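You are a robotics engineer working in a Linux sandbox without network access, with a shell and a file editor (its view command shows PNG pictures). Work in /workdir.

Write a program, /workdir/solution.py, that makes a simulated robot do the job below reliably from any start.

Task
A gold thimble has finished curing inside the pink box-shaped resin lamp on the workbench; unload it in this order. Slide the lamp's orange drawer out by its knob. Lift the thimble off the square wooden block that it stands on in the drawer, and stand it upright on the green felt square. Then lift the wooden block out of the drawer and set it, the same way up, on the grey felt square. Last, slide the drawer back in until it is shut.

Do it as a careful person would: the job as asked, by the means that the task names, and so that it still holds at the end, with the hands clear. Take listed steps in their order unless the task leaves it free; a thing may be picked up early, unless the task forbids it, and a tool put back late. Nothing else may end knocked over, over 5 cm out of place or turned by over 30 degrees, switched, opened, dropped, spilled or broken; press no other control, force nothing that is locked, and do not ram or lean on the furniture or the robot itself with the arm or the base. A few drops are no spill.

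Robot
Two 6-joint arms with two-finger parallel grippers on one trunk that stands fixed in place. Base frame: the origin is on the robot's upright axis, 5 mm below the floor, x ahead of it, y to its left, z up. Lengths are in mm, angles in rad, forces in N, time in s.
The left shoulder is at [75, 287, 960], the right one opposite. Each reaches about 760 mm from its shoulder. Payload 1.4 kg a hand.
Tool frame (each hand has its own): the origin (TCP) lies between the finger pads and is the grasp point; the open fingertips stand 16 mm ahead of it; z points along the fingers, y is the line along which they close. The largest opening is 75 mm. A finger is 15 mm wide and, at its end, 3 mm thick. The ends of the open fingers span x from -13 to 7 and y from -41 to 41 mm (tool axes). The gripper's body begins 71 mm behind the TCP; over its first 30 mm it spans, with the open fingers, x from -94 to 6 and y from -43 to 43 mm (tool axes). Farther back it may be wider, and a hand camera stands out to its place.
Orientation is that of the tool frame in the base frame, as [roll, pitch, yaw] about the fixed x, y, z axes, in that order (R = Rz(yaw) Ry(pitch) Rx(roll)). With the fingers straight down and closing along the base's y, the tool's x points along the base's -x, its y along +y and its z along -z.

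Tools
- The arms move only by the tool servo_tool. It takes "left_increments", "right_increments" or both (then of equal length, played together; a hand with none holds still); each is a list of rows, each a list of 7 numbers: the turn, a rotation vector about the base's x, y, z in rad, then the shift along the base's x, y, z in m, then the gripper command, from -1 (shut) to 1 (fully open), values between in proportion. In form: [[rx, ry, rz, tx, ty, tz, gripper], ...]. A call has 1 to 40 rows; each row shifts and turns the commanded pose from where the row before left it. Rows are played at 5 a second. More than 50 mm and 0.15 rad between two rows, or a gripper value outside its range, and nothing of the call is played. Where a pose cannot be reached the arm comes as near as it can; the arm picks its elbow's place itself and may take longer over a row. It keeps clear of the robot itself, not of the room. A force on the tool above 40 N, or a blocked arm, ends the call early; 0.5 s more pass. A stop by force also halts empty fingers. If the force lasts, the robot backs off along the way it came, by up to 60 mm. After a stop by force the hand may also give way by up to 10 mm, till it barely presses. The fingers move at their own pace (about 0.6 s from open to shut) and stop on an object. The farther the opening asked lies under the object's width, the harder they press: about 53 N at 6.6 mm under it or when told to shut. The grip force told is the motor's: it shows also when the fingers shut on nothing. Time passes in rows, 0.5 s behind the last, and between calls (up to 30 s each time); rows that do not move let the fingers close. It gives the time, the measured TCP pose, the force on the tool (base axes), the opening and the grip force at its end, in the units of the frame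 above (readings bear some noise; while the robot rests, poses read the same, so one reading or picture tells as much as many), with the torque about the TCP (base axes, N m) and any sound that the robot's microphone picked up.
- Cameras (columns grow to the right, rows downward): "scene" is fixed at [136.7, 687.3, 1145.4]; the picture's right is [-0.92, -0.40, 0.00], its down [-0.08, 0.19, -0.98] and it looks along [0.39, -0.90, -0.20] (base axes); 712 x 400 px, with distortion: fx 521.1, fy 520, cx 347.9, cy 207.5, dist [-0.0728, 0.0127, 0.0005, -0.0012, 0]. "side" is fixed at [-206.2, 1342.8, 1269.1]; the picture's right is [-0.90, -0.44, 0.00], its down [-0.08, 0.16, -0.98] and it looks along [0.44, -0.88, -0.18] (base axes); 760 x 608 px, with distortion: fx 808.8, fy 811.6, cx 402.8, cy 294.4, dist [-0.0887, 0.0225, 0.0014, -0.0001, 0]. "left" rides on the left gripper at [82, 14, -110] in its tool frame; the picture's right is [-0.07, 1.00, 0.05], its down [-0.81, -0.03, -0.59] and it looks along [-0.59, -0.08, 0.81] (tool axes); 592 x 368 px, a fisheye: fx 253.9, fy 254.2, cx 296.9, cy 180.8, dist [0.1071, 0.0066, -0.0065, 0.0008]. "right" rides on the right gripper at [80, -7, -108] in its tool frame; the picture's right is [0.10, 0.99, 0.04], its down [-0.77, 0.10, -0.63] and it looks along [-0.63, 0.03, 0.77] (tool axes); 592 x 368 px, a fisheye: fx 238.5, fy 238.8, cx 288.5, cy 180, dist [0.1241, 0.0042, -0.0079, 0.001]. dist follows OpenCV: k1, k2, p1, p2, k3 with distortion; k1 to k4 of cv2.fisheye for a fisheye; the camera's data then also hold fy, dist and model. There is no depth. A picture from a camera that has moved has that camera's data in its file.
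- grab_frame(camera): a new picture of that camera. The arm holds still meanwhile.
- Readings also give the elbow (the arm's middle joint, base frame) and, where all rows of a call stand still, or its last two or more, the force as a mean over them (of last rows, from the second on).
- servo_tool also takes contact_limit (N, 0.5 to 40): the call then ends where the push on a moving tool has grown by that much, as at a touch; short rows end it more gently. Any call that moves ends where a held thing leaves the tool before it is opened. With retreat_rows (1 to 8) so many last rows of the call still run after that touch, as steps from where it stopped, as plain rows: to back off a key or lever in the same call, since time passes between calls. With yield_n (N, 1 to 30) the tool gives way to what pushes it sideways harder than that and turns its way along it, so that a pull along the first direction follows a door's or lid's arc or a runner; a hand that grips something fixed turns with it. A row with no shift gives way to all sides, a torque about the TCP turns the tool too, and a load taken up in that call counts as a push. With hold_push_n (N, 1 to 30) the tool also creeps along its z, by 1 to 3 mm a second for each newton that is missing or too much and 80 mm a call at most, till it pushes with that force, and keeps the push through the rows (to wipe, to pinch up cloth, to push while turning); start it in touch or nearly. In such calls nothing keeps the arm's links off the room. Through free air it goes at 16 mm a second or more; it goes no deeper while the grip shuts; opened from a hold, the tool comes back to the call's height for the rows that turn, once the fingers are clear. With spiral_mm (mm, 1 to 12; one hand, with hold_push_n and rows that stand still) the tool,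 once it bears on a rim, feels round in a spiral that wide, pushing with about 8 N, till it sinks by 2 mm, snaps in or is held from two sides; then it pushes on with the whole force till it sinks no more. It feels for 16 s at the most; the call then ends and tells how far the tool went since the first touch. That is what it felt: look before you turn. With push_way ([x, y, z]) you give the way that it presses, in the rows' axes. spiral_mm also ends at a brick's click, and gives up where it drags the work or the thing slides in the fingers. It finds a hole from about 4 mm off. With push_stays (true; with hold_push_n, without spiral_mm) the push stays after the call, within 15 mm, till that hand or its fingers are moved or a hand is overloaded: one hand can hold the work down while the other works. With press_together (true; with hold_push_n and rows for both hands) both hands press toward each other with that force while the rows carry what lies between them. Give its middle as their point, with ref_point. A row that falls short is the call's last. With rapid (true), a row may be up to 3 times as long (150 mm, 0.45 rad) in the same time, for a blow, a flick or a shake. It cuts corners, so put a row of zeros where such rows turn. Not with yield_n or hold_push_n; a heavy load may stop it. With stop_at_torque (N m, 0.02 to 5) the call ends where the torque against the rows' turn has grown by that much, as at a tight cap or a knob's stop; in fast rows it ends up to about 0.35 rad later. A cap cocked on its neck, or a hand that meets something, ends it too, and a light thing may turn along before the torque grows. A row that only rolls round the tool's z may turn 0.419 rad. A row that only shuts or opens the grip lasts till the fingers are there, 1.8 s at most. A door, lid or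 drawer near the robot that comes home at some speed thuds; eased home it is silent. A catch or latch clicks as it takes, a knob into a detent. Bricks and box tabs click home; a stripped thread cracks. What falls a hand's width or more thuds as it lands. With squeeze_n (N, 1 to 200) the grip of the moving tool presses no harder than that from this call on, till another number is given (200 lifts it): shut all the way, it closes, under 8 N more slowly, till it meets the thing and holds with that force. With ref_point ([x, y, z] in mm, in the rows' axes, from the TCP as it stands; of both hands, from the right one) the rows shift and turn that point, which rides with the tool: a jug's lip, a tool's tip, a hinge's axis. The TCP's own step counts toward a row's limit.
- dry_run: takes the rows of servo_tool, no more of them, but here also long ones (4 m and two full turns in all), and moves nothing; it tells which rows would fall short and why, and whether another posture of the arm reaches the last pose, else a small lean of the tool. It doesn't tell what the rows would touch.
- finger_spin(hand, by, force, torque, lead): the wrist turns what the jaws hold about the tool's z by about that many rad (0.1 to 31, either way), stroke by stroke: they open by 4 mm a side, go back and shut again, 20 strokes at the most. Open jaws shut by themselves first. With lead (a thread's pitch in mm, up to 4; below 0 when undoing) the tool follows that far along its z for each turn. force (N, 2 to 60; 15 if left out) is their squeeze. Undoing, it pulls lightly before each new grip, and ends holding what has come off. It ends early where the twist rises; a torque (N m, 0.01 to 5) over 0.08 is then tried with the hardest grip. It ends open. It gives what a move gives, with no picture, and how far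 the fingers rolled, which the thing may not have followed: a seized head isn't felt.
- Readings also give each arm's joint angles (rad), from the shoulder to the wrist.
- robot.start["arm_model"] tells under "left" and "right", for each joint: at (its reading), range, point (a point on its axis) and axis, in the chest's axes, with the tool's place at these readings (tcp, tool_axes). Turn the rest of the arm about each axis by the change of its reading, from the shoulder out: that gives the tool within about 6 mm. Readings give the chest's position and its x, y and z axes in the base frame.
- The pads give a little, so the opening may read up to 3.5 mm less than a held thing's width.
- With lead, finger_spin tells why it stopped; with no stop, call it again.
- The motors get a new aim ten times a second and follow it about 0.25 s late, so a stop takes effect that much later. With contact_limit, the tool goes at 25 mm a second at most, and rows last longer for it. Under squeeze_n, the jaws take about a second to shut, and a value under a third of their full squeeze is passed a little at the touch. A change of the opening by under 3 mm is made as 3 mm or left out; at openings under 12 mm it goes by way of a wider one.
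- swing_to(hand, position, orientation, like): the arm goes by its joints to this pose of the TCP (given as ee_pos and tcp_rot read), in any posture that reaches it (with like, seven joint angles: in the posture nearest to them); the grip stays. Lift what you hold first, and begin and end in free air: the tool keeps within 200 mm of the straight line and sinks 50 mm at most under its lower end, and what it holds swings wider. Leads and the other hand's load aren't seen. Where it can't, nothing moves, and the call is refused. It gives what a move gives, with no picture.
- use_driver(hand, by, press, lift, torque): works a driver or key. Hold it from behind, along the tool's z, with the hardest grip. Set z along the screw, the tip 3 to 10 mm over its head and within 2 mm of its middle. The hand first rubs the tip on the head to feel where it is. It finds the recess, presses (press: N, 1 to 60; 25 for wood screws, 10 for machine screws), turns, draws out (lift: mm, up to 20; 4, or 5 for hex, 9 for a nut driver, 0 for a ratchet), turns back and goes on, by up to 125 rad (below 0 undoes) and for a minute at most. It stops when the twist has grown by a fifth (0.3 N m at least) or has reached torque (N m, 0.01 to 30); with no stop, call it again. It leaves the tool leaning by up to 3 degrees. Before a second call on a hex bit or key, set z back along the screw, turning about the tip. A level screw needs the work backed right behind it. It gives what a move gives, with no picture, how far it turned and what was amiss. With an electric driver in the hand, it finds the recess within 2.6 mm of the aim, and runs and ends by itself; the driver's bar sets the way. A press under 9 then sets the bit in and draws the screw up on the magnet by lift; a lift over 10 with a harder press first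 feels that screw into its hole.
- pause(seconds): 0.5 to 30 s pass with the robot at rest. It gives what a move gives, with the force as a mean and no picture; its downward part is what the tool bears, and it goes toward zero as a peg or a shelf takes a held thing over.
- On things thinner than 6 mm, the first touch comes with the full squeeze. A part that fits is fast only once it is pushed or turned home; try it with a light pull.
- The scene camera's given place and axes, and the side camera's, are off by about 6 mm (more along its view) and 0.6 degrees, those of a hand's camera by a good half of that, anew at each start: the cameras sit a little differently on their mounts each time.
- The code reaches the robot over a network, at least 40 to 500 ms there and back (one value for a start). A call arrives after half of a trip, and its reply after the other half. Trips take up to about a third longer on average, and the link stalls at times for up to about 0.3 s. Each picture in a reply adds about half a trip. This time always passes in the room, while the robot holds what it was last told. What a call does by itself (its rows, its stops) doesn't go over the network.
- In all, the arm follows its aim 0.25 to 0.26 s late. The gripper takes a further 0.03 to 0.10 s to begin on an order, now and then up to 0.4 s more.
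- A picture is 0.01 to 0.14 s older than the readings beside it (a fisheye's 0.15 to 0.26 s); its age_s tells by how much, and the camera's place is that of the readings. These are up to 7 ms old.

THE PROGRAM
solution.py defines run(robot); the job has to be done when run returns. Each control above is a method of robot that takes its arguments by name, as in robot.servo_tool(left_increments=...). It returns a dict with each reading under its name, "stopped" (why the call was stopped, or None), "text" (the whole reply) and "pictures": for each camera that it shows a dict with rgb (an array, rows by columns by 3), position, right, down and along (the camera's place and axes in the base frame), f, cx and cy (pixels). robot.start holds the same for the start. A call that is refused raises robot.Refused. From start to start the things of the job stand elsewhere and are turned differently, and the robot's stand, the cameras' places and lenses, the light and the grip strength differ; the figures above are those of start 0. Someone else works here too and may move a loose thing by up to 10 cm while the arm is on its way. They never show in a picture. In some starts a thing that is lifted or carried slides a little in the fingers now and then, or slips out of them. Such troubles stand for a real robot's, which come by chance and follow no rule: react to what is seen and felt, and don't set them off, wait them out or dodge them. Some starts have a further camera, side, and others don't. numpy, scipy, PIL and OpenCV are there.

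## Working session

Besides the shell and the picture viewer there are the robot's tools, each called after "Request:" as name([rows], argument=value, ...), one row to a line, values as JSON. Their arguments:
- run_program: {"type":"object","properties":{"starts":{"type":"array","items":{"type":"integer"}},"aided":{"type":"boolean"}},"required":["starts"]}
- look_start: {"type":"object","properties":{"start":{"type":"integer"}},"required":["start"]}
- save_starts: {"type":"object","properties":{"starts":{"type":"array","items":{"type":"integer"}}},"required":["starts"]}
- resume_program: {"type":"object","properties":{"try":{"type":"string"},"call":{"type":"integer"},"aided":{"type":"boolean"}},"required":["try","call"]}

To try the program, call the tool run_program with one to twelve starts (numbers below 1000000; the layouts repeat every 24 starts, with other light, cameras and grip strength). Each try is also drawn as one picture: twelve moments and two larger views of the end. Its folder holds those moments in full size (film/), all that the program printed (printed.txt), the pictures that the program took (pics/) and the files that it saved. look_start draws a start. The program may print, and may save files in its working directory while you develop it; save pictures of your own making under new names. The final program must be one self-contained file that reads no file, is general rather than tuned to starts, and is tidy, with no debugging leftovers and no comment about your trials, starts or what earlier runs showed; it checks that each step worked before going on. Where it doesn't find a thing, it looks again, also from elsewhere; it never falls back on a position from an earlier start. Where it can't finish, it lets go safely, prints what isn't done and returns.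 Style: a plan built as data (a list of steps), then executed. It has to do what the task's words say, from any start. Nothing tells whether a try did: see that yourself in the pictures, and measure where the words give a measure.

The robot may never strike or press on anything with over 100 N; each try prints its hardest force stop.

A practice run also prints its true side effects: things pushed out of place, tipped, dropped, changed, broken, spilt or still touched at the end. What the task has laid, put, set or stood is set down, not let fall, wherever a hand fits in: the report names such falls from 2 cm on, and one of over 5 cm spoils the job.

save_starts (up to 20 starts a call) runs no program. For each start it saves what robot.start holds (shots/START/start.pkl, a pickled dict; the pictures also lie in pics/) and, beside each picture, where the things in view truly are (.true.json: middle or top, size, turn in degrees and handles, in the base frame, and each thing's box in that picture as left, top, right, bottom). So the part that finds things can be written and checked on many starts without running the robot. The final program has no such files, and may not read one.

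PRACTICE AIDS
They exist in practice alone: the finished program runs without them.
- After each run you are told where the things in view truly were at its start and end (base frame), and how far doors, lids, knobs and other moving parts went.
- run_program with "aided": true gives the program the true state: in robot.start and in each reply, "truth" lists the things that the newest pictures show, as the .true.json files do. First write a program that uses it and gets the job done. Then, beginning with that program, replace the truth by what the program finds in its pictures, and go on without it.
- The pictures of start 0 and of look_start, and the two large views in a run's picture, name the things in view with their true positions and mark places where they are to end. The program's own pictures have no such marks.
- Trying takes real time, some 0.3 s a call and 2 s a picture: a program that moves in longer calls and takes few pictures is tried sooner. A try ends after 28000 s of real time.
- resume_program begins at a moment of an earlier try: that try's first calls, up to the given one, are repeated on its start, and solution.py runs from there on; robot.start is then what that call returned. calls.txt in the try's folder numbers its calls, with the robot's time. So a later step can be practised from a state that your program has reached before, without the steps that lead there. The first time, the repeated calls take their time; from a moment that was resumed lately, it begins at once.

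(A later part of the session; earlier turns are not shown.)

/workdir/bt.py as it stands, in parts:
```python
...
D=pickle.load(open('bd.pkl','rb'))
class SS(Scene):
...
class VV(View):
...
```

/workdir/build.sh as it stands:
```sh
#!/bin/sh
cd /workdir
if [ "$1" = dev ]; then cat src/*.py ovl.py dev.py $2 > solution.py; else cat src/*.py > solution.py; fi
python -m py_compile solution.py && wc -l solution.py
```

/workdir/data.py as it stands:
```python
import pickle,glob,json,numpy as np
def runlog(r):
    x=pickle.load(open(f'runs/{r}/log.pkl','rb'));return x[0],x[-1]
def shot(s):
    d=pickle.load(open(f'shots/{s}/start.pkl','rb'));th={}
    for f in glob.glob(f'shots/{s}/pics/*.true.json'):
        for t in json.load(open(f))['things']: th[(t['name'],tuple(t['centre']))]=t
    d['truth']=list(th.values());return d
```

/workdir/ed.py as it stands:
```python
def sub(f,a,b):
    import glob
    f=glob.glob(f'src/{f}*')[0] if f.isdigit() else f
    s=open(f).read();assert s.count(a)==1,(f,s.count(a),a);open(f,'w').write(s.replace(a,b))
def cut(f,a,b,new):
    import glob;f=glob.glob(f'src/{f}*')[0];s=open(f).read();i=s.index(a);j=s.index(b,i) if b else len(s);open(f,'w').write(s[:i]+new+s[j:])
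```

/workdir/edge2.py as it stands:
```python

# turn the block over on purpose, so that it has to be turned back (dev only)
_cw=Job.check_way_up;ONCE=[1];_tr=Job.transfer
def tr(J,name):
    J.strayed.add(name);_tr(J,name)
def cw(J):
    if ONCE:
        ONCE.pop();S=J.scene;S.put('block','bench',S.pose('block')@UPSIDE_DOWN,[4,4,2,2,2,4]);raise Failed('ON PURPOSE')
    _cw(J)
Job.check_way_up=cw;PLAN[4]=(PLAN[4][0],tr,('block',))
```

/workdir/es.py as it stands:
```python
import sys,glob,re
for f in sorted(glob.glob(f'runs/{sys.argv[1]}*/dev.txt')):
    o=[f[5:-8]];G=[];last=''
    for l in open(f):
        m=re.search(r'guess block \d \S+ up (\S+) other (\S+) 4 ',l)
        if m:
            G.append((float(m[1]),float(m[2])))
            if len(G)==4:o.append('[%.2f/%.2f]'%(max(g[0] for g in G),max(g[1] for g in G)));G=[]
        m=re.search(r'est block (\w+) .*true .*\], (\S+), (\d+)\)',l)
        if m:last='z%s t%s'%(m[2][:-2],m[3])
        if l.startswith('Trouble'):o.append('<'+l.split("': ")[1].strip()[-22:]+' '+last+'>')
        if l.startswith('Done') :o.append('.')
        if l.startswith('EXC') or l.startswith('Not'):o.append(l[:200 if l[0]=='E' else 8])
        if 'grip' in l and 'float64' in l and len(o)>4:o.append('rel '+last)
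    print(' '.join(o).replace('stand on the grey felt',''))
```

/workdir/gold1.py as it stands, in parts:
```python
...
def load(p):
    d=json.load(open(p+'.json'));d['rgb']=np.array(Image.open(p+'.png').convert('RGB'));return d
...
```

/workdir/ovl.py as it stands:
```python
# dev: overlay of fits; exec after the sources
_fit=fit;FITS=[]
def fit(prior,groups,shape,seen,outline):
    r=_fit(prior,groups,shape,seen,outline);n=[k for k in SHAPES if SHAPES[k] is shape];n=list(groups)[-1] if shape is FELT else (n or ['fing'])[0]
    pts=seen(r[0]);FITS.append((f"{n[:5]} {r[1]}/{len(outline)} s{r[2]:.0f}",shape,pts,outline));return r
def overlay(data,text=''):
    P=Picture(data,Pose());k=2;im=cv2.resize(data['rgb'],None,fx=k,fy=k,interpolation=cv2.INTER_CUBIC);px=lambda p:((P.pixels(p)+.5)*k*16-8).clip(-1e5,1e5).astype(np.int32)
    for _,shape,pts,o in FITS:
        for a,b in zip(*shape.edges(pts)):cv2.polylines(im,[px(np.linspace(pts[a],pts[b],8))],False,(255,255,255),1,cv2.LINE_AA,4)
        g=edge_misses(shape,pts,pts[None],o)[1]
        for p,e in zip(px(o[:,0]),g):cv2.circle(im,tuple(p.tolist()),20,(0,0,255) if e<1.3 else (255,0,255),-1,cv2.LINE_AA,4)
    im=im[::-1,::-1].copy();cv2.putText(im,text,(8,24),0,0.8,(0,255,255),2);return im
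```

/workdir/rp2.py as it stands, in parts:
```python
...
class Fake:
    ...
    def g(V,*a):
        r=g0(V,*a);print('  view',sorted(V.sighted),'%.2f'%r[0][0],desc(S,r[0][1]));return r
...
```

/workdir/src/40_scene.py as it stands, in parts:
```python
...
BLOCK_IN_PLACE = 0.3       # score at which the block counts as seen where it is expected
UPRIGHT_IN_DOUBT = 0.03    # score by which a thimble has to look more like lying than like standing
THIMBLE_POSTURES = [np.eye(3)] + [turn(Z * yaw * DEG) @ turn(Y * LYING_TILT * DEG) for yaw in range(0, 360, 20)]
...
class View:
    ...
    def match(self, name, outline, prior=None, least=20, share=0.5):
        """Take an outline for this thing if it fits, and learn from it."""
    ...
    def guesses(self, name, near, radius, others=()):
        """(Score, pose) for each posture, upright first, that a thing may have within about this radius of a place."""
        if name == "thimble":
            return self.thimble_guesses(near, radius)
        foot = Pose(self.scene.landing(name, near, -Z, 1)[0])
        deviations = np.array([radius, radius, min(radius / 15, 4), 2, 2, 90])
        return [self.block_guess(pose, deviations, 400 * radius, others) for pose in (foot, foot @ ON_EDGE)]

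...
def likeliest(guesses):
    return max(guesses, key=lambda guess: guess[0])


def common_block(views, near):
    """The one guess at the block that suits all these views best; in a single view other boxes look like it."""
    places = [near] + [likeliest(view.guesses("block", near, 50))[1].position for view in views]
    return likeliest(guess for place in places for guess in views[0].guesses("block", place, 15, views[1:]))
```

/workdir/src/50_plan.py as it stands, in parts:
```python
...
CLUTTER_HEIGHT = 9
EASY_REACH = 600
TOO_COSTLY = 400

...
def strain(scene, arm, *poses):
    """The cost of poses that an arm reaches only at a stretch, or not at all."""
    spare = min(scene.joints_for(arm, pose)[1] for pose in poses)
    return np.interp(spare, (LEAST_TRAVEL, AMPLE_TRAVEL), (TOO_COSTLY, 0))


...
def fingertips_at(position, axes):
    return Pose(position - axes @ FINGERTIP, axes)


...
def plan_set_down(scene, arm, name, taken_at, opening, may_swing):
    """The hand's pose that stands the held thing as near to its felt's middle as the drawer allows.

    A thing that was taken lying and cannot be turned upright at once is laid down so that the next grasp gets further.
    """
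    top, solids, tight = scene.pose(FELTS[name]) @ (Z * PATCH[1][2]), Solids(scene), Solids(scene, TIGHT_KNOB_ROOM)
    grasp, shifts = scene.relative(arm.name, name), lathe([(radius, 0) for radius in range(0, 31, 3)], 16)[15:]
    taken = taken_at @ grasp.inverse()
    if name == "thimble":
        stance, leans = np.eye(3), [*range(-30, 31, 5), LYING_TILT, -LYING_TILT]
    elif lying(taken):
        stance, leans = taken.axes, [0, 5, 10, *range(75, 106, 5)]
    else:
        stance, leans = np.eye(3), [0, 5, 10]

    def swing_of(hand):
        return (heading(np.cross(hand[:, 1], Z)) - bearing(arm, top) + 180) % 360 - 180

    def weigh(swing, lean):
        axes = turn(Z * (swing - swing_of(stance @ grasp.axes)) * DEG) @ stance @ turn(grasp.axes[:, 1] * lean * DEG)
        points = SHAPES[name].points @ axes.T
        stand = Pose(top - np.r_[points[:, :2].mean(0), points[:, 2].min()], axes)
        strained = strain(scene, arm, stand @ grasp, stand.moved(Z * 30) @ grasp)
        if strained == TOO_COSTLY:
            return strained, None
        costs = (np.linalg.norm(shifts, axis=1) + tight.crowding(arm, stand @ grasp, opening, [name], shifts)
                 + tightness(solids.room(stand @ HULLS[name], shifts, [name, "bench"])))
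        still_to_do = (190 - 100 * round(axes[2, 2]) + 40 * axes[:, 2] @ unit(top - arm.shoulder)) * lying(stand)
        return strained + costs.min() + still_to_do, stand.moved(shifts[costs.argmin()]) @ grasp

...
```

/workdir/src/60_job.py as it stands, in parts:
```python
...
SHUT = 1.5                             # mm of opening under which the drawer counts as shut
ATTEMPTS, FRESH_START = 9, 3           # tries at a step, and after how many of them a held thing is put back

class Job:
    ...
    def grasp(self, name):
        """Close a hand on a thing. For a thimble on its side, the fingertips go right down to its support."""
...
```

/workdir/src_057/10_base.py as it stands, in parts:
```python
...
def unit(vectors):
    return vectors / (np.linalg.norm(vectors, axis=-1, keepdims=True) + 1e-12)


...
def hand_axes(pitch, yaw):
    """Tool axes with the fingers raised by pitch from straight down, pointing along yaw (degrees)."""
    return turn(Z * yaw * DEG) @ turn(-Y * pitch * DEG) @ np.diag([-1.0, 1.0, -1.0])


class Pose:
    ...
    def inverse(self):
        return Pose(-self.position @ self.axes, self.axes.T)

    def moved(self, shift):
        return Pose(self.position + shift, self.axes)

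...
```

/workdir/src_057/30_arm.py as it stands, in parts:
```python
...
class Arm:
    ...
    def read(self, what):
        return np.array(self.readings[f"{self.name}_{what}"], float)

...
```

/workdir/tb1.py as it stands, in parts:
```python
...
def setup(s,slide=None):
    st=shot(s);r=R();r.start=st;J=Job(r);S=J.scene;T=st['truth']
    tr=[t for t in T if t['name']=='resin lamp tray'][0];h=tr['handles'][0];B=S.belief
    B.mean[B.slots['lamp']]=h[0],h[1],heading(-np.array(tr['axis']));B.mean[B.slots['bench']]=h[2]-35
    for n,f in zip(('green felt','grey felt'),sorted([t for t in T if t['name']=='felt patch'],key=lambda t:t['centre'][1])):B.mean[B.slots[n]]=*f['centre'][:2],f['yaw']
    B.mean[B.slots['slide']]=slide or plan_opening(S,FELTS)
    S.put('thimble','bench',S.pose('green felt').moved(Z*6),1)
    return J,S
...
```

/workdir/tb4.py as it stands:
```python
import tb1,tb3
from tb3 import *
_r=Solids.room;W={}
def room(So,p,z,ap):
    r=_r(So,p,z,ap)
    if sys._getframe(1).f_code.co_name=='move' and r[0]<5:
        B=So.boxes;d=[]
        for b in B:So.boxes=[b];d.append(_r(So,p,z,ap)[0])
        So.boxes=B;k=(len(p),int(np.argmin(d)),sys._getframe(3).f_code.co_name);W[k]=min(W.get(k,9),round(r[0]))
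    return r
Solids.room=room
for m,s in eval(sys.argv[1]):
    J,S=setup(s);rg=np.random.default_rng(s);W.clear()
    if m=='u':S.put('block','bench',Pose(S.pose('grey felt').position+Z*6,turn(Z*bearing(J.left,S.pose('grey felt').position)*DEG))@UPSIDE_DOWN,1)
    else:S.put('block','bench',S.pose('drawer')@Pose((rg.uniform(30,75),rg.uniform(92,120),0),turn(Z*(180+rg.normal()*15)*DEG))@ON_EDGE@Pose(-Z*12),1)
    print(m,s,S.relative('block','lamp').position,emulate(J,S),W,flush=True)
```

```bash
cd /workdir && cat > bt5.py <<'EOF'
from bt import *
o=[]
for d in D[int(sys.argv[1])::2]:
    S=SS(d);V=[VV(S,*v) for v in d['views']];s,b=common_block(V,d['near'])
    G=[V[0].guesses('block',b.position+np.r_[k,0],15,V[1:]) for k in((40,-115),(40,115),(-90,0),(-60,90),(-60,-90),(0,-140),(0,100),(-120,60))]
    o.append('%.2f: '%s+'/'.join('%.2f'%max(g[i][0]*(np.linalg.norm((g[i][1].position-b.position)[:2])>50) for g in G) for i in(0,1)))
print(*o,sep=' | ')
EOF
python bt5.py 0 & python bt5.py 1; wait; grep -E "guess block" runs/060_start16804/dev.txt | awk '$9==3{printf "%s/%s ",$6,$8}' | head -c 1500
```

```text
0.27: 0.19/0.26 | 0.45: 0.26/0.25 | 0.42: 0.26/0.23 | 0.43: 0.26/0.24 | 0.44: 0.29/0.27 | 0.37: 0.28/0.30 | 0.53: 0.23/0.28 | 0.38: 0.29/0.20 | 0.40: 0.31/0.21 | 0.38: 0.28/0.35
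0.44: 0.29/0.26 | 0.42: 0.25/0.23 | 0.43: 0.25/0.24 | 0.40: 0.27/0.28 | 0.43: 0.30/0.25 | 0.50: 0.21/0.20 | 0.50: 0.27/0.28 | 0.42: 0.24/0.25 | 0.39: 0.27/0.24 | 0.40: 0.29/0.25
0.47/0.31 0.28/0.56 0.49/0.53 0.39/0.46 0.31/0.45 0.50/0.51 0.38/0.54 0.35/0.47 0.33/0.39 0.30/0.44 0.32/0.37 0.33/0.42 0.29/0.44 0.37/0.40 0.39/0.46 0.53/0.53 0.29/0.56 0.39/0.42 0.30/0.36 0.31/0.40 0.36/0.40 0.36/0.44 0.37/0.48 0.38/0.55 0.36/0.45 0.38/0.43 0.31/0.32 0.37/0.43 0.40/0.44 0.36/0.39 0.34/0.46 0.37/0.46 0.34/0.43 0.35/0.48 0.36/0.52 0.35/0.42 0.60/0.48 0.52/0.44 
```

```bash
cd /workdir && cat > tb2.py <<'EOF'
from tb1 import *
J,S=setup(0);a=J.left;b=S.belief['bench'][0]
sw=list(range(105,141,5))
print('    ',*['%8d'%s for s in sw])
for d in(540,560,580,595):
    o=[]
    for s in sw:
        ok=[p for p in range(-56,-20,2) if strain(S,a,P:=fingertips_at(np.r_[a.shoulder[0]+d,a.shoulder[1],b+20],hand_axes(p,-s)),P.moved(Z*30))<100]
        o.append('%3d..%3d'%(min(ok),max(ok)) if ok else '    -   ')
    print(d,'',*o)
EOF
python tb2.py; awk '/ON PURPOSE/{f=1} f' runs/060_start16812/dev.txt | grep -E "go l|grip" | cut -c1-70 | sed -n 5,14p
```

```text
          105      110      115      120      125      130      135      140
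540      -        -    -32..-26 -50..-22     -        -        -        -   
560      -        -        -    -34..-32     -        -        -        -   
580      -        -        -        -        -        -        -        -   
595      -        -        -        -        -        -        -        -   
  go l t136 [576.  65. 894.] pitch 51 yaw 6 err [ 0.9  1.4 -1.2] [0.1 
  go l t138 [576.  65. 885.] pitch 52 yaw 7 err [-0.1  0.6 -2. ] [-0. 
  grip l (0,) None 26.5 moved [-1.2  0.8 -3.1]
  go l t142 [575.  66. 914.] pitch 52 yaw 7 err [ 0.3 -0.3 -5.4] [ 0.4
  go l t152 [586.  80. 924.] pitch 46 yaw -53 err [-0.7  0.7 -3.7] [0.
  go l t154 [588.  73. 911.] pitch 46 yaw -53 err [-1.5 -0.1 -3.3] [ 0
  go l t156 [587.  72. 882.] pitch 46 yaw -53 err [-1.   0.  -0.2] [0.
  grip l (np.float64(63.3),) None 0.1 moved [-0.2 -0.2 -1.2]
  go l t160 [578.  71. 921.] pitch 46 yaw -53 err [-0.6  0.  -4.3] [ 0
  go l t164 [ 376.  248. 1047.] pitch 28 yaw -36 err [ 1.4 -1.6 -0.8] 
```

```bash
cd /workdir && cat > e7.py <<'EOF'
from ed import sub, cut
sub('60', 'ATTEMPTS, FRESH_START = 9, 3   ', 'ATTEMPTS, FRESH_START = 15, 3  ')
sub('40', '''    return likeliest(guess for place in places for guess in views[0].guesses("block", place, 15, views[1:]))
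''', '''    flat, on_edge = map(likeliest, zip(*[views[0].guesses("block", place, 15, views[1:]) for place in places]))
    return on_edge if on_edge[0] > flat[0] + UPRIGHT_IN_DOUBT else flat
''')
sub('40', '# score by which a thimble has to look', '# score by which a thing has to look')
sub('50', 'EASY_REACH = 600\n', 'EASY_REACH, TURNING_REACH = 600, 545    # from the shoulder: to set a thing down, to turn the block over\n')
sub('50', '''        stance, leans = taken.axes, [0, 5, 10, *range(75, 106, 5)]
''', '''        stance, leans = taken.axes, [0, 5, 10, *range(75, 106, 5)]
        top = top - unit(outward) * np.clip(np.linalg.norm(outward) - TURNING_REACH, 0, 28)
''')
sub('50', '    taken = taken_at @ grasp.inverse()\n', '    taken, outward = taken_at @ grasp.inverse(), (top - arm.shoulder) * (X + Y)\n')
sub('50', '40 * axes[:, 2] @ unit(top - arm.shoulder))', '40 * axes[:, 2] @ unit(outward))')
EOF
python e7.py; python tb4.py "[('u',12),('e',12)]" | sed 's/\. */ /g' & python tb4.py "[('u',21),('u',4)]" | sed 's/\. */ /g'; wait; ./build.sh dev edge2.py
```

```text
u 12 [-90 101 30 ]  | l p51/s-0 [12 29 18 0 ] t90 | l p57/s-30 [28 49 13 31 ] t90 | l p57/s-30 [ 4 30 16 24 ] t0 {(72, 4, 'place'): 0, (588, 3, 'place'): 4}
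e 12 [-56 107 25 ]  | l p54/s35 [-1 32 18 32 ] t90 | l p57/s-30 [ 4 30 16 24 ] t0 {(588, 4, 'approach'): -1, (588, 4, 'settle'): 0, (588, 3, 'place'): 4}
u 21 [-105 29 30 ]  | l p51/s0 [ 9 29 19 5 ] t90 | l p57/s-30 [18 49 14 16 ] t90 | l p57/s-30 [ 4 11 17 21 ] t0 {(72, 4, 'place'): 5, (588, 3, 'place'): 4}
u 4 [-99 100 30 ]  | l p51/s0 [16 29 15 12 ] t90 | l p54/s-30 [24 49 17 24 ] t90 | l p54/s-30 [ 4 23 20 23 ] t0 {(588, 3, 'place'): 4}
1601 solution.py
```

Request:
run_program(starts=[16812,16821,16801,16802], aided=true)

```text
start 16812: the program ran to its end; ended at 955 s after 586 calls; force stops 0; side effects: none; picture: runs/061_start16812/film.png
truly, at the start (base frame, mm): resin lamp tray middle [752.0, -35.0, 879.0], slid to 0.0 (shut 0.0, open 105.0); felt patch middle [559.0, -244.0, 862.0], turned -104.0 degrees; printing block middle [757.0, -35.0, 885.0], turned -88.0 degrees; felt patch middle [589.0, 60.0, 862.0], turned 138.0 degrees; resin pendant middle [475.0, -96.0, 863.0], turned -66.0 degrees; resin pendant middle [471.0, -15.0, 863.0], turned -66.0 degrees; felt flower middle [476.0, 177.0, 862.0], turned -93.0 degrees; tape cassette middle [559.0, -384.0, 868.0], turned -52.0 degrees; wooden tag middle [494.0, 312.0, 862.0], turned -71.0 degrees; chipboard tag middle [489.0, -459.0, 861.0], turned -96.0 degrees
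truly, at the end (base frame, mm): resin lamp tray middle [752.0, -35.0, 879.0], slid to 0.0 (shut 0.0, open 105.0); thimble middle [558.0, -245.0, 875.0], turned -107.0 degrees; felt patch middle [559.0, -244.0, 862.0], turned -104.0 degrees; printing block middle [584.0, 56.0, 877.0], turned -116.0 degrees; felt patch middle [587.0, 59.0, 862.0], turned 140.0 degrees; felt flower middle [476.0, 177.0, 862.0], turned -93.0 degrees; wooden tag middle [494.0, 312.0, 862.0], turned -71.0 degrees; resin pendant middle [475.0, -96.0, 863.0], turned -66.0 degrees; tape cassette middle [559.0, -384.0, 868.0], turned -52.0 degrees; resin pendant middle [471.0, -15.0, 863.0], turned -66.0 degrees; chipboard tag middle [489.0, -459.0, 861.0], turned -96.0 degrees; leather patch middle [459.0, 536.0, 862.0], turned -88.0 degrees; glue gun dock power switch middle [681.0, 152.0, 884.0], turned to -10.0 degrees (shut -10.0, open 10.0); rubber stamp middle [602.0, -470.0, 895.0], turned -144.0 degrees; label printer text key middle [723.0, -221.0, 911.0], slid to -0.0 (shut 0.0, open 3.0); glue gun trigger middle [730.0, 184.0, 959.0], slid to -0.0 (shut 0.0, open 9.0)
truly, parts that move: resin lamp tray slides from 0 (shut) to 105 (open) mm: 0 at the start, 0 to 103.7 on the way, 0 at the end; glue gun dock power switch turns from -10 (shut) to 10 (open) degrees: -10 at the start, -10 to -10 on the way, -10 at the end; glue gun trigger slides from 0 (shut) to 9 (open) mm: -0 at the start, -0 to -0 on the way, -0 at the end; embosser crank turns from 0 (shut) to 1080 (open) degrees: 0 at the start, 0 to 0 on the way, 0 at the end; label printer text key slides from 0 (shut) to 3 (open) mm: -0 at the start, -0 to -0 on the way, -0 at the end; label printer print key slides from 0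 (shut) to 3 (open) mm: -0 at the start, -0 to -0 on the way, -0 at the end; resin lamp start key slides from 0 (shut) to 3 (open) mm: -0 at the start, -0 to -0 on the way, -0 at the end; embosser roller turns from 0 (shut) to 360 (open) degrees: 0 at the start, 0 to 0 on the way, 0 at the end

start 16821: the program ran to its end; ended at 801 s after 439 calls; force stops 0; side effects: none; picture: runs/061_start16821/film.png
truly, at the start (base frame, mm): resin lamp tray middle [721.0, -42.0, 887.0], slid to 0.0 (shut 0.0, open 105.0); felt patch middle [424.0, -167.0, 871.0], turned -103.0 degrees; printing block middle [726.0, -43.0, 893.0], turned -95.0 degrees; felt patch middle [549.0, 0.0, 871.0], turned -142.0 degrees; felt flower middle [478.0, 205.0, 870.0], turned -93.0 degrees; wooden tag middle [504.0, 259.0, 870.0], turned -61.0 degrees; resin pendant middle [453.0, -68.0, 871.0], turned -96.0 degrees; resin pendant middle [445.0, 1.0, 871.0], turned -75.0 degrees; chipboard tag middle [411.0, -416.0, 869.0], turned -98.0 degrees; tape cassette middle [503.0, -367.0, 876.0], turned -39.0 degrees; leather patch middle [494.0, 558.0, 870.0], turned -95.0 degrees; label printer text key middle [672.0, -224.0, 919.0], slid to -0.0 (shut 0.0, open 3.0); embosser crank middle [628.0, 537.0, 926.0], turned to 0.0 degrees (shut 0.0, open 1080.0); glue gun dock power switch middle [671.0, 152.0, 892.0], turned to -10.0 degrees (shut -10.0, open 10.0); label printer print key middle [666.0, -294.0, 919.0], slid to -0.0 (shut 0.0, open 3.0); leather patch middle [501.0, 647.0, 870.0], turned -95.0 degrees
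truly, at the end (base frame, mm): resin lamp tray middle [720.0, -42.0, 887.0], slid to 0.0 (shut 0.0, open 105.0); thimble middle [428.0, -168.0, 885.0], turned -97.0 degrees; felt patch middle [424.0, -167.0, 871.0], turned -103.0 degrees; printing block middle [539.0, -2.0, 885.0], turned -60.0 degrees; felt patch middle [548.0, 0.0, 871.0], turned -141.0 degrees; felt flower middle [478.0, 205.0, 870.0], turned -93.0 degrees; wooden tag middle [504.0, 259.0, 870.0], turned -61.0 degrees; chipboard tag middle [411.0, -416.0, 869.0], turned -98.0 degrees; tape cassette middle [503.0, -367.0, 876.0], turned -39.0 degrees; resin pendant middle [453.0, -68.0, 871.0], turned -96.0 degrees; resin pendant middle [445.0, 1.0, 871.0], turned -75.0 degrees; label printer print key middle [666.0, -294.0, 919.0], slid to -0.0 (shut 0.0, open 3.0); label printer text key middle [672.0, -224.0, 919.0], slid to -0.0 (shut 0.0, open 3.0); glue gun dock power switch middle [671.0, 152.0, 892.0], turned to -10.0 degrees (shut -10.0, open 10.0); rubber stamp middle [607.0, -417.0, 903.0], turned -105.0 degrees; glue gun trigger middle [724.0, 178.0, 967.0], slid to -0.0 (shut 0.0, open 9.0)
truly, parts that move: resin lamp tray slides from 0 (shut) to 105 (open) mm: 0 at the start, 0 to 101.9 on the way, 0 at the end; label printer text key slides from 0 (shut) to 3 (open) mm: -0 at the start, -0 to -0 on the way, -0 at the end; embosser crank turns from 0 (shut) to 1080 (open) degrees: 0 at the start, 0 to 0 on the way, 0 at the end; glue gun dock power switch turns from -10 (shut) to 10 (open) degrees: -10 at the start, -10 to -10 on the way, -10 at the end; label printer print key slides from 0 (shut) to 3 (open) mm: -0 at the start, -0 to -0 on the way, -0 at the end; glue gun trigger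 slides from 0 (shut) to 9 (open) mm: -0 at the start, -0 to -0 on the way, -0 at the end; resin lamp start key slides from 0 (shut) to 3 (open) mm: -0 at the start, -0 to -0 on the way, -0 at the end

start 16801: the program ran to its end; ended at 557 s after 348 calls; force stops 0; side effects: none; picture: runs/061_start16801/film.png
truly, at the start (base frame, mm): resin lamp tray middle [666.0, 16.0, 878.0], slid to 0.0 (shut 0.0, open 105.0); thimble middle [672.0, 16.0, 908.0], turned -85.0 degrees; felt patch middle [455.0, -229.0, 862.0], turned -167.0 degrees; printing block middle [672.0, 16.0, 884.0], turned -85.0 degrees; felt patch middle [424.0, 137.0, 862.0], turned 164.0 degrees; resin pendant middle [388.0, -54.0, 863.0], turned -68.0 degrees; felt flower middle [370.0, 205.0, 862.0], turned -88.0 degrees; resin pendant middle [402.0, 18.0, 863.0], turned -103.0 degrees; wooden tag middle [426.0, 284.0, 862.0], turned -141.0 degrees; tape cassette middle [490.0, -343.0, 867.0], turned -54.0 degrees; glue gun dock power switch middle [585.0, 200.0, 884.0], turned to -10.0 degrees (shut -10.0, open 10.0); chipboard tag middle [422.0, -433.0, 861.0], turned -96.0 degrees; glue gun trigger middle [633.0, 234.0, 959.0], slid to -0.0 (shut 0.0, open 9.0); label printer text key middle [648.0, -171.0, 911.0], slid to -0.0 (shut 0.0, open 3.0); glue gun dock middle [628.0, 233.0, 879.0], turned -85.0 degrees; resin lamp start key middle [666.0, -34.0, 951.0], slid to -0.0 (shut 0.0, open 3.0)
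truly, at the end (base frame, mm): resin lamp tray middle [666.0, 16.0, 878.0], slid to 0.0 (shut 0.0, open 105.0); thimble middle [456.0, -231.0, 876.0], turned -104.0 degrees; felt patch middle [455.0, -229.0, 862.0], turned -167.0 degrees; printing block middle [421.0, 135.0, 877.0], turned -113.0 degrees; felt patch middle [424.0, 137.0, 862.0], turned 164.0 degrees; felt flower middle [370.0, 205.0, 862.0], turned -88.0 degrees; wooden tag middle [426.0, 284.0, 862.0], turned -141.0 degrees; tape cassette middle [490.0, -343.0, 867.0], turned -54.0 degrees; resin pendant middle [388.0, -54.0, 863.0], turned -68.0 degrees; glue gun dock power switch middle [585.0, 200.0, 884.0], turned to -10.0 degrees (shut -10.0, open 10.0); glue gun trigger middle [633.0, 234.0, 959.0], slid to -0.0 (shut 0.0, open 9.0); chipboard tag middle [422.0, -433.0, 861.0], turned -96.0 degrees; resin pendant middle [402.0, 18.0, 863.0], turned -103.0 degrees; glue gun middle [658.0, 236.0, 948.0], turned -85.0 degrees; rubber stamp middle [527.0, -439.0, 894.0], turned -108.0 degrees; glue gun dock middle [628.0, 233.0, 879.0], turned -85.0 degrees
truly, parts that move: resin lamp tray slides from 0 (shut) to 105 (open) mm: 0 at the start, 0 to 101.5 on the way, 0 at the end; glue gun dock power switch turns from -10 (shut) to 10 (open) degrees: -10 at the start, -10 to -10 on the way, -10 at the end; glue gun trigger slides from 0 (shut) to 9 (open) mm: -0 at the start, -0 to -0 on the way, -0 at the end; label printer text key slides from 0 (shut) to 3 (open) mm: -0 at the start, -0 to -0 on the way, -0 at the end; resin lamp start key slides from 0 (shut) to 3 (open) mm: -0 at the start, -0 to -0 on the way, -0 at the end; embosser crank turns from 0 (shut) to 1080 (open) degrees: 0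 at the start, 0 to 0 on the way, 0 at the end; label printer print key slides from 0 (shut) to 3 (open) mm: -0 at the start, -0 to -0 on the way, -0 at the end; embosser roller turns from 0 (shut) to 360 (open) degrees: 0 at the start, 0 to 0 on the way, 0 at the end

start 16802: the program ran to its end; ended at 762 s after 371 calls; force stops 0; side effects: none; picture: runs/061_start16802/film.png
truly, at the start (base frame, mm): resin lamp tray middle [669.0, -110.0, 876.0], slid to 0.0 (shut 0.0, open 105.0); felt patch middle [383.0, -257.0, 859.0], turned 39.0 degrees; printing block middle [674.0, -111.0, 882.0], turned -95.0 degrees; felt patch middle [520.0, 7.0, 859.0], turned 144.0 degrees; resin pendant middle [395.0, -140.0, 860.0], turned -41.0 degrees; felt flower middle [421.0, 135.0, 859.0], turned -96.0 degrees; resin pendant middle [392.0, -57.0, 860.0], turned -66.0 degrees; tape cassette middle [460.0, -375.0, 865.0], turned -143.0 degrees; wooden tag middle [462.0, 216.0, 859.0], turned -62.0 degrees; chipboard tag middle [353.0, -472.0, 858.0], turned -93.0 degrees; label printer text key middle [619.0, -292.0, 908.0], slid to -0.0 (shut 0.0, open 3.0); label printer print key middle [613.0, -361.0, 908.0], slid to -0.0 (shut 0.0, open 3.0); rubber stamp middle [487.0, -525.0, 892.0], turned -148.0 degrees; glue gun dock power switch middle [621.0, 85.0, 881.0], turned to -10.0 degrees (shut -10.0, open 10.0); resin lamp start key middle [660.0, -160.0, 948.0], slid to -0.0 (shut 0.0, open 3.0); label printer middle [653.0, -330.0, 883.0], turned -95.0 degrees
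truly, at the end (base frame, mm): resin lamp tray middle [669.0, -111.0, 876.0], slid to 0.0 (shut 0.0, open 105.0); thimble middle [381.0, -256.0, 873.0], turned -107.0 degrees; felt patch middle [383.0, -257.0, 859.0], turned 39.0 degrees; printing block middle [516.0, 17.0, 874.0], turned -63.0 degrees; felt patch middle [518.0, 5.0, 859.0], turned 144.0 degrees; wooden tag middle [462.0, 216.0, 859.0], turned -62.0 degrees; felt flower middle [421.0, 135.0, 859.0], turned -96.0 degrees; resin pendant middle [395.0, -140.0, 860.0], turned -41.0 degrees; tape cassette middle [460.0, -375.0, 865.0], turned -143.0 degrees; resin pendant middle [392.0, -57.0, 860.0], turned -66.0 degrees; label printer text key middle [619.0, -292.0, 908.0], slid to -0.0 (shut 0.0, open 3.0); chipboard tag middle [353.0, -472.0, 858.0], turned -93.0 degrees; label printer print key middle [613.0, -361.0, 908.0], slid to -0.0 (shut 0.0, open 3.0); glue gun dock power switch middle [621.0, 85.0, 881.0], turned to -10.0 degrees (shut -10.0, open 10.0); glue gun trigger middle [673.0, 110.0, 956.0], slid to -0.0 (shut 0.0, open 9.0); leather patch middle [445.0, 491.0, 859.0], turned -95.0 degrees
truly, parts that move: resin lamp tray slides from 0 (shut) to 105 (open) mm: 0 at the start, 0 to 103.2 on the way, 0 at the end; label printer text key slides from 0 (shut) to 3 (open) mm: -0 at the start, -0 to -0 on the way, -0 at the end; label printer print key slides from 0 (shut) to 3 (open) mm: -0 at the start, -0 to -0 on the way, -0 at the end; glue gun dock power switch turns from -10 (shut) to 10 (open) degrees: -10 at the start, -10 to -10 on the way, -10 at the end; resin lamp start key slides from 0 (shut) to 3 (open) mm: -0 at the start, -0 to -0 on the way, -0 at the end; embosser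 crank turns from 0 (shut) to 1080 (open) degrees: 0 at the start, 0 to 0 on the way, 0 at the end; glue gun trigger slides from 0 (shut) to 9 (open) mm: -0 at the start, -0 to -0 on the way, -0 at the end; embosser roller turns from 0 (shut) to 360 (open) degrees: 0 at the start, 0 to 0 on the way, 0 at the end
```

```bash
cd /workdir; python es.py 061; head -c 300 solution.py; wc -l solution.py
```

```text
061_start16801 . . . . rel z6 t0 <ON PURPOSE z6 t0> rel z9 t74 [0.25/0.46] < z6 t90> rel z6 t88 [0.32/0.39] < z6 t90> rel z8 t178 <e block is upside down z6 t180> rel z10 t101 [0.29/0.45] < z6 t90> rel z6 t88 [0.34/0.45] < z6 t90> rel z6 t6 . . rel z6 t0 . . .
061_start16802 . . . . <s now the measured one z13 t0> rel z13 t0 [0.45/0.19] rel z8 t4 <ON PURPOSE z5 t0> rel z10 t88 [0.26/0.40] < z5 t90> rel z5 t89 [0.30/0.34] < z5 t90> rel z5 t177 <e block is upside down z5 t180> rel z5 t93 [0.24/0.35] < z5 t90> <s now the measured one z34 t91> rel z34 t91 [0.23/0.39] rel z5 t16 . . rel z5 t0 . . .
061_start16812 . . . . <not found: grey felt z16 t2> rel z5 t0 <ON PURPOSE z5 t0> rel z11 t95 [0.24/0.41] < z5 t90> <s now the measured one z34 t89> rel z34 t89 [0.21/0.46] rel z5 t176 <e block is upside down z5 t180> <not found: grey felt z24 t91> rel z24 t91 [0.46/0.26] <s now the measured one z5 t180> rel z5 t180 [0.46/0.24] rel z6 t179 <e block is upside down z5 t180> rel z5 t90 [0.19/0.36] < z5 t90> rel z5 t91 [0.37/0.48] < z5 t90> <not found: grey felt z30 t5> <not found: grey felt z27 t5> rel z27 t5 [0.38/0.46] rel z4 t5 . rel z5 t0 rel z5 t2 . rel z5 t0 . . .
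061_start16821 . . . . rel z7 t4 <ON PURPOSE z5 t0> rel z5 t0 rel z5 t90 [0.24/0.42] < z5 t90> rel z5 t91 [0.27/0.36] < z5 t90> rel z5 t178 <e block is upside down z5 t180> rel z6 t91 [0.24/0.35] < z5 t90> rel z8 t91 [0.33/0.46] < z5 t90> rel z9 t3 . rel z5 t0 rel z5 t2 . rel z5 t0 . . .
"""Unload the resin lamp: drawer out, thimble onto the green felt, block onto the grey felt, drawer shut.

The hands' cameras guide every move: one Kalman filter lays models of the things on their outlines in the pictures,
and so learns both where the things are and how far each hand is off its read1601 solution.py
```

```bash
cd /workdir && cat > nf.py <<'EOF'
import re,pickle,sys
from PIL import Image
r=sys.argv[1];L=open(f'runs/{r}/dev.txt').read().split('\n');C,LK,st=pickle.load(open(f'runs/{r}/log.pkl','rb'));ims=[]
for l in L:
    m=re.match(r'\s+L(\d+) l',l)
    if m:cur=int(m[1]);line=l
    if 'not found: grey' in l:ims.append(Image.fromarray(LK[cur][1]['rgb']));print(line[:170])
M=Image.new('RGB',(592*2,368*2))
for i,im in enumerate(ims[:4]):M.paste(im,(592*(i%2),368*(i//2)))
M.save('m.png')
EOF
python nf.py 061_start16812
```

```text
  L37 l | fing 96/190 s0, drawe 0/81 s0, drawe 0/26 s0, drawe 5/26 s0, green 40/41 s0 | jump green 1.6 | slide 102.7 lamp [683.2 -52.1   0.9]
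  L88 l | drawe 81/155 s0, green 83/83 s0, grey  95/362 s1, grey  92/362 s0, lamp 41/41 s0, thimb 11/17 s0 | jump drawe 0.6 green 1.6 lamp 0.5 | slide 100.7 lamp [680.6 -
  L153 l | drawe 85/166 s1, green 72/72 s0, grey  41/165 s1, grey  27/165 s0, thimb 14/23 s0 | jump drawe 2.9 green 3.7 thimb 3.9 | slide 101.7 lamp [682.4 -54.8   0.2]
  L159 l | drawe 87/163 s0, green 75/75 s0, grey  66/186 s1, grey  67/186 s0, lamp 12/12 s0, thimb 12/21 s0 | jump drawe 0.8 green 0.8 lamp 1.1 thimb 0.9 | slide 101.1 la
```

View /workdir/m.png

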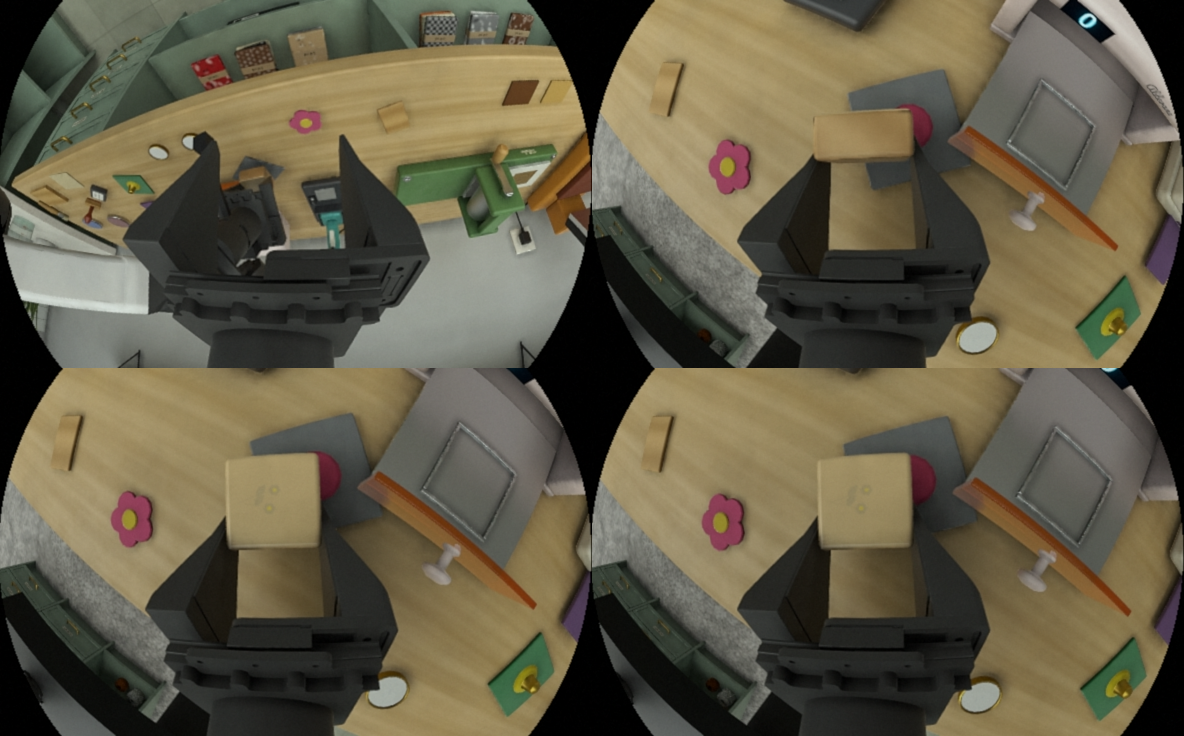

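```bash
cd /workdir && cat > e8.py <<'EOF'
from ed import sub, cut
sub('40', '"""Whether one thing should cover most of another in the picture."""', '"""Whether one thing should cover a good part of another in the picture."""')
sub('40', 'behind.sum() / 2', 'behind.sum() / 4')
sub('50', '''    """Ways to take a thing, as (cost, hand pose), for an arm that comes from this direction."""
''', '''    """Ways to take a thing, as (cost, hand pose), for an arm that comes from this direction.

    A block on its edge is best taken with its top toward the hand, since a quarter turn then rights it.
    """
''')
sub('60', '''        """Look round a spot from three sides; if the thing shows from all of them, note how it lies."""
''', '''        """Look round a spot from three sides; if the thing shows from all of them, note how it lies.

        The top of a block on its edge is taken to face the way it was put down, or else away from the drawer.
        """
''')
EOF
python e8.py && ./build.sh && awk 'length>120' solution.py; python -m pyflakes solution.py 2>&1 | head; diff -ru src_057 src | grep -E '^[+-]' | grep -v '^-' | cut -c2-; rm -rf src_062; cp -r src src_062
```

```text
1526 solution.py
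python3.13: No module named pyflakes
++ src/15_shapes.py	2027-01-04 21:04:48.040264059 +0000
ON_EDGE, UPSIDE_DOWN = Pose(Z * BLOCK[1][1], turn(X * 90 * DEG)), Pose(Z * BLOCK[1][2], turn(X * 180 * DEG))
++ src/40_scene.py	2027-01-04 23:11:56.874296901 +0000
UPRIGHT_IN_DOUBT = 0.03    # score by which a thing has to look more like lying than like standing
    def hides(self, name, other):
        """Whether one thing should cover a good part of another in the picture."""
        behind = self.around(other, 0)
        return (self.around(name, 3) & behind).sum() > behind.sum() / 4

        deviations = np.array([radius, radius, min(radius / 15, 4), 2, 2, 90])
        return [self.block_guess(pose, deviations, 400 * radius, others) for pose in (foot, foot @ ON_EDGE)]
    flat, on_edge = map(likeliest, zip(*[views[0].guesses("block", place, 15, views[1:]) for place in places]))
    return on_edge if on_edge[0] > flat[0] + UPRIGHT_IN_DOUBT else flat
++ src/50_plan.py	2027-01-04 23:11:56.875108621 +0000
    "thimble": dict(opening=40, squeeze=20, widths=[(7, 25)]),
    "block": dict(opening=WIDE_OPEN, squeeze=30, widths=[(19, 28), (43, 56)]),
    "knob": dict(opening=40, squeeze=35, widths=[(16, 25)]),
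EASY_REACH, TURNING_REACH = 600, 545    # from the shoulder: to set a thing down, to turn the block over
    """Ways to take a thing, as (cost, hand pose), for an arm that comes from this direction.

    A block on its edge is best taken with its top toward the hand, since a quarter turn then rights it.
    """
        facing, middle = heading(thing.axes[:, 0]), thing @ np.mean(BLOCK, 0)
            ahead = turn(Z * yaw * DEG) @ X
            cost = abs(pitch - 57) + 60 * round(1 + ahead @ thing.axes[:, 2]) if lying(thing) else abs(pitch - 36)
                grasp = fingertips_at(middle + ahead * (4 - short), hand_axes(pitch, yaw))
                yield cost + skew + short / 2 + abs(swing) / 10, grasp
def opening_for(name, grasp):
    """How wide the fingers come to a thing, for a grasp in its frame."""
    return min(np.ptp(SHAPES[name].points @ grasp.axes[:, 1]) + 26, GRIPS[name]["opening"])


    def weigh(arm, pose):
        grasp = thing.inverse() @ pose
        crowded = solids.crowding(arm, pose, opening_for(name, grasp), apart)[0]
        return crowded + strain(scene, arm, pose, pose.moved(Z * 40)), (arm, grasp)
    return cheapest([(cost + arms[arm], arm, pose) for arm in arms
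                     for cost, pose in holds(name, thing, bearing(arm, thing.position))], weigh)
def plan_set_down(scene, arm, name, taken_at, opening, may_swing):
    A thing that was taken lying and cannot be turned upright at once is laid down so that the next grasp gets further.
    grasp, shifts = scene.relative(arm.name, name), lathe([(radius, 0) for radius in range(0, 31, 3)], 16)[15:]
    taken, outward = taken_at @ grasp.inverse(), (top - arm.shoulder) * (X + Y)
    if name == "thimble":
        stance, leans = np.eye(3), [*range(-30, 31, 5), LYING_TILT, -LYING_TILT]
    elif lying(taken):
        stance, leans = taken.axes, [0, 5, 10, *range(75, 106, 5)]
        top = top - unit(outward) * np.clip(np.linalg.norm(outward) - TURNING_REACH, 0, 28)
    else:
        stance, leans = np.eye(3), [0, 5, 10]

    def swing_of(hand):
        return (heading(np.cross(hand[:, 1], Z)) - bearing(arm, top) + 180) % 360 - 180
        axes = turn(Z * (swing - swing_of(stance @ grasp.axes)) * DEG) @ stance @ turn(grasp.axes[:, 1] * lean * DEG)
        points = SHAPES[name].points @ axes.T
        stand = Pose(top - np.r_[points[:, :2].mean(0), points[:, 2].min()], axes)
        still_to_do = (190 - 100 * round(axes[2, 2]) + 40 * axes[:, 2] @ unit(outward)) * lying(stand)
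    swings = range(-135, 136, 15) if may_swing else [swing_of(scene.pose(arm.name).axes)]
    return cheapest([(abs(swing) / 10 + (swing / 30) ** 2 + abs((lean + 45) % 90 - 45), swing, lean)
                     for swing, lean in product(swings, leans)], weigh)
++ src/60_job.py	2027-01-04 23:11:56.878492281 +0000
ATTEMPTS, FRESH_START = 15, 3          # tries at a step, and after how many of them a held thing is put back
        self.rested_at, self.taken_at, self.strayed = None, {}, set()
        return any(low < arm.read("grip_width") < high for low, high in GRIPS[name]["widths"])
        """Look round a spot from three sides; if the thing shows from all of them, note how it lies.

        The top of a block on its edge is taken to face the way it was put down, or else away from the drawer.
        """
        tipped_toward = 2 * scene.pose(name).axes[:, 2] + unit(pose.position - scene.pose("drawer") @ NEST)
        if name == "block" and lying(pose) and pose.axes[:, 2] @ tipped_toward < 0:
            pose = pose @ UPSIDE_DOWN
        self.strayed.add(name)
        """Close a hand on a thing. For a thimble on its side, the fingertips go right down to its support."""
        arm.asked_opening = opening_for(name, grasp)
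        if name == "thimble" and lying(scene.pose(name)):
            aim = scene.pose(felt).position
            goal = plan_set_down(scene, arm, name, self.taken_at[name], opening, from_afar).moved(Z * up)
            view = scene.look(arm)
            if up > 0 and felt not in view.sighted and not view.hides(name, felt):
        axes = pose.axes if lying(pose) else turn(Z * heading(pose.axes[:, 0]) * DEG)
        scene.put(name, "bench", Pose(pose.position, axes), [4, 4, 2, 2, 2, 4])
    def check_way_up(self):
        """See that the block's top, which bears stains of resin, is still its top."""
        scene, view = self.scene, self.view_from_above("block")
        if "block" not in view.sighted:
            scene.lost.add("block")
            raise Failed("the block is not to be seen")
        if not view.picture.stained(view.camera(scene.belief).inverse() @ scene.pose("block") @ Pose(Z * BLOCK[1][2])):
            scene.put("block", "bench", scene.pose("block") @ UPSIDE_DOWN, [4, 4, 2, 2, 2, 4])
            raise Failed("the block is upside down")

        if name == "block" and name in self.strayed:
            self.check_way_up()
                rise = scene.belief["bench"][0] + ALOFT - (scene.pose(name) @ SHAPES[name].points)[:, 2].min()
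```

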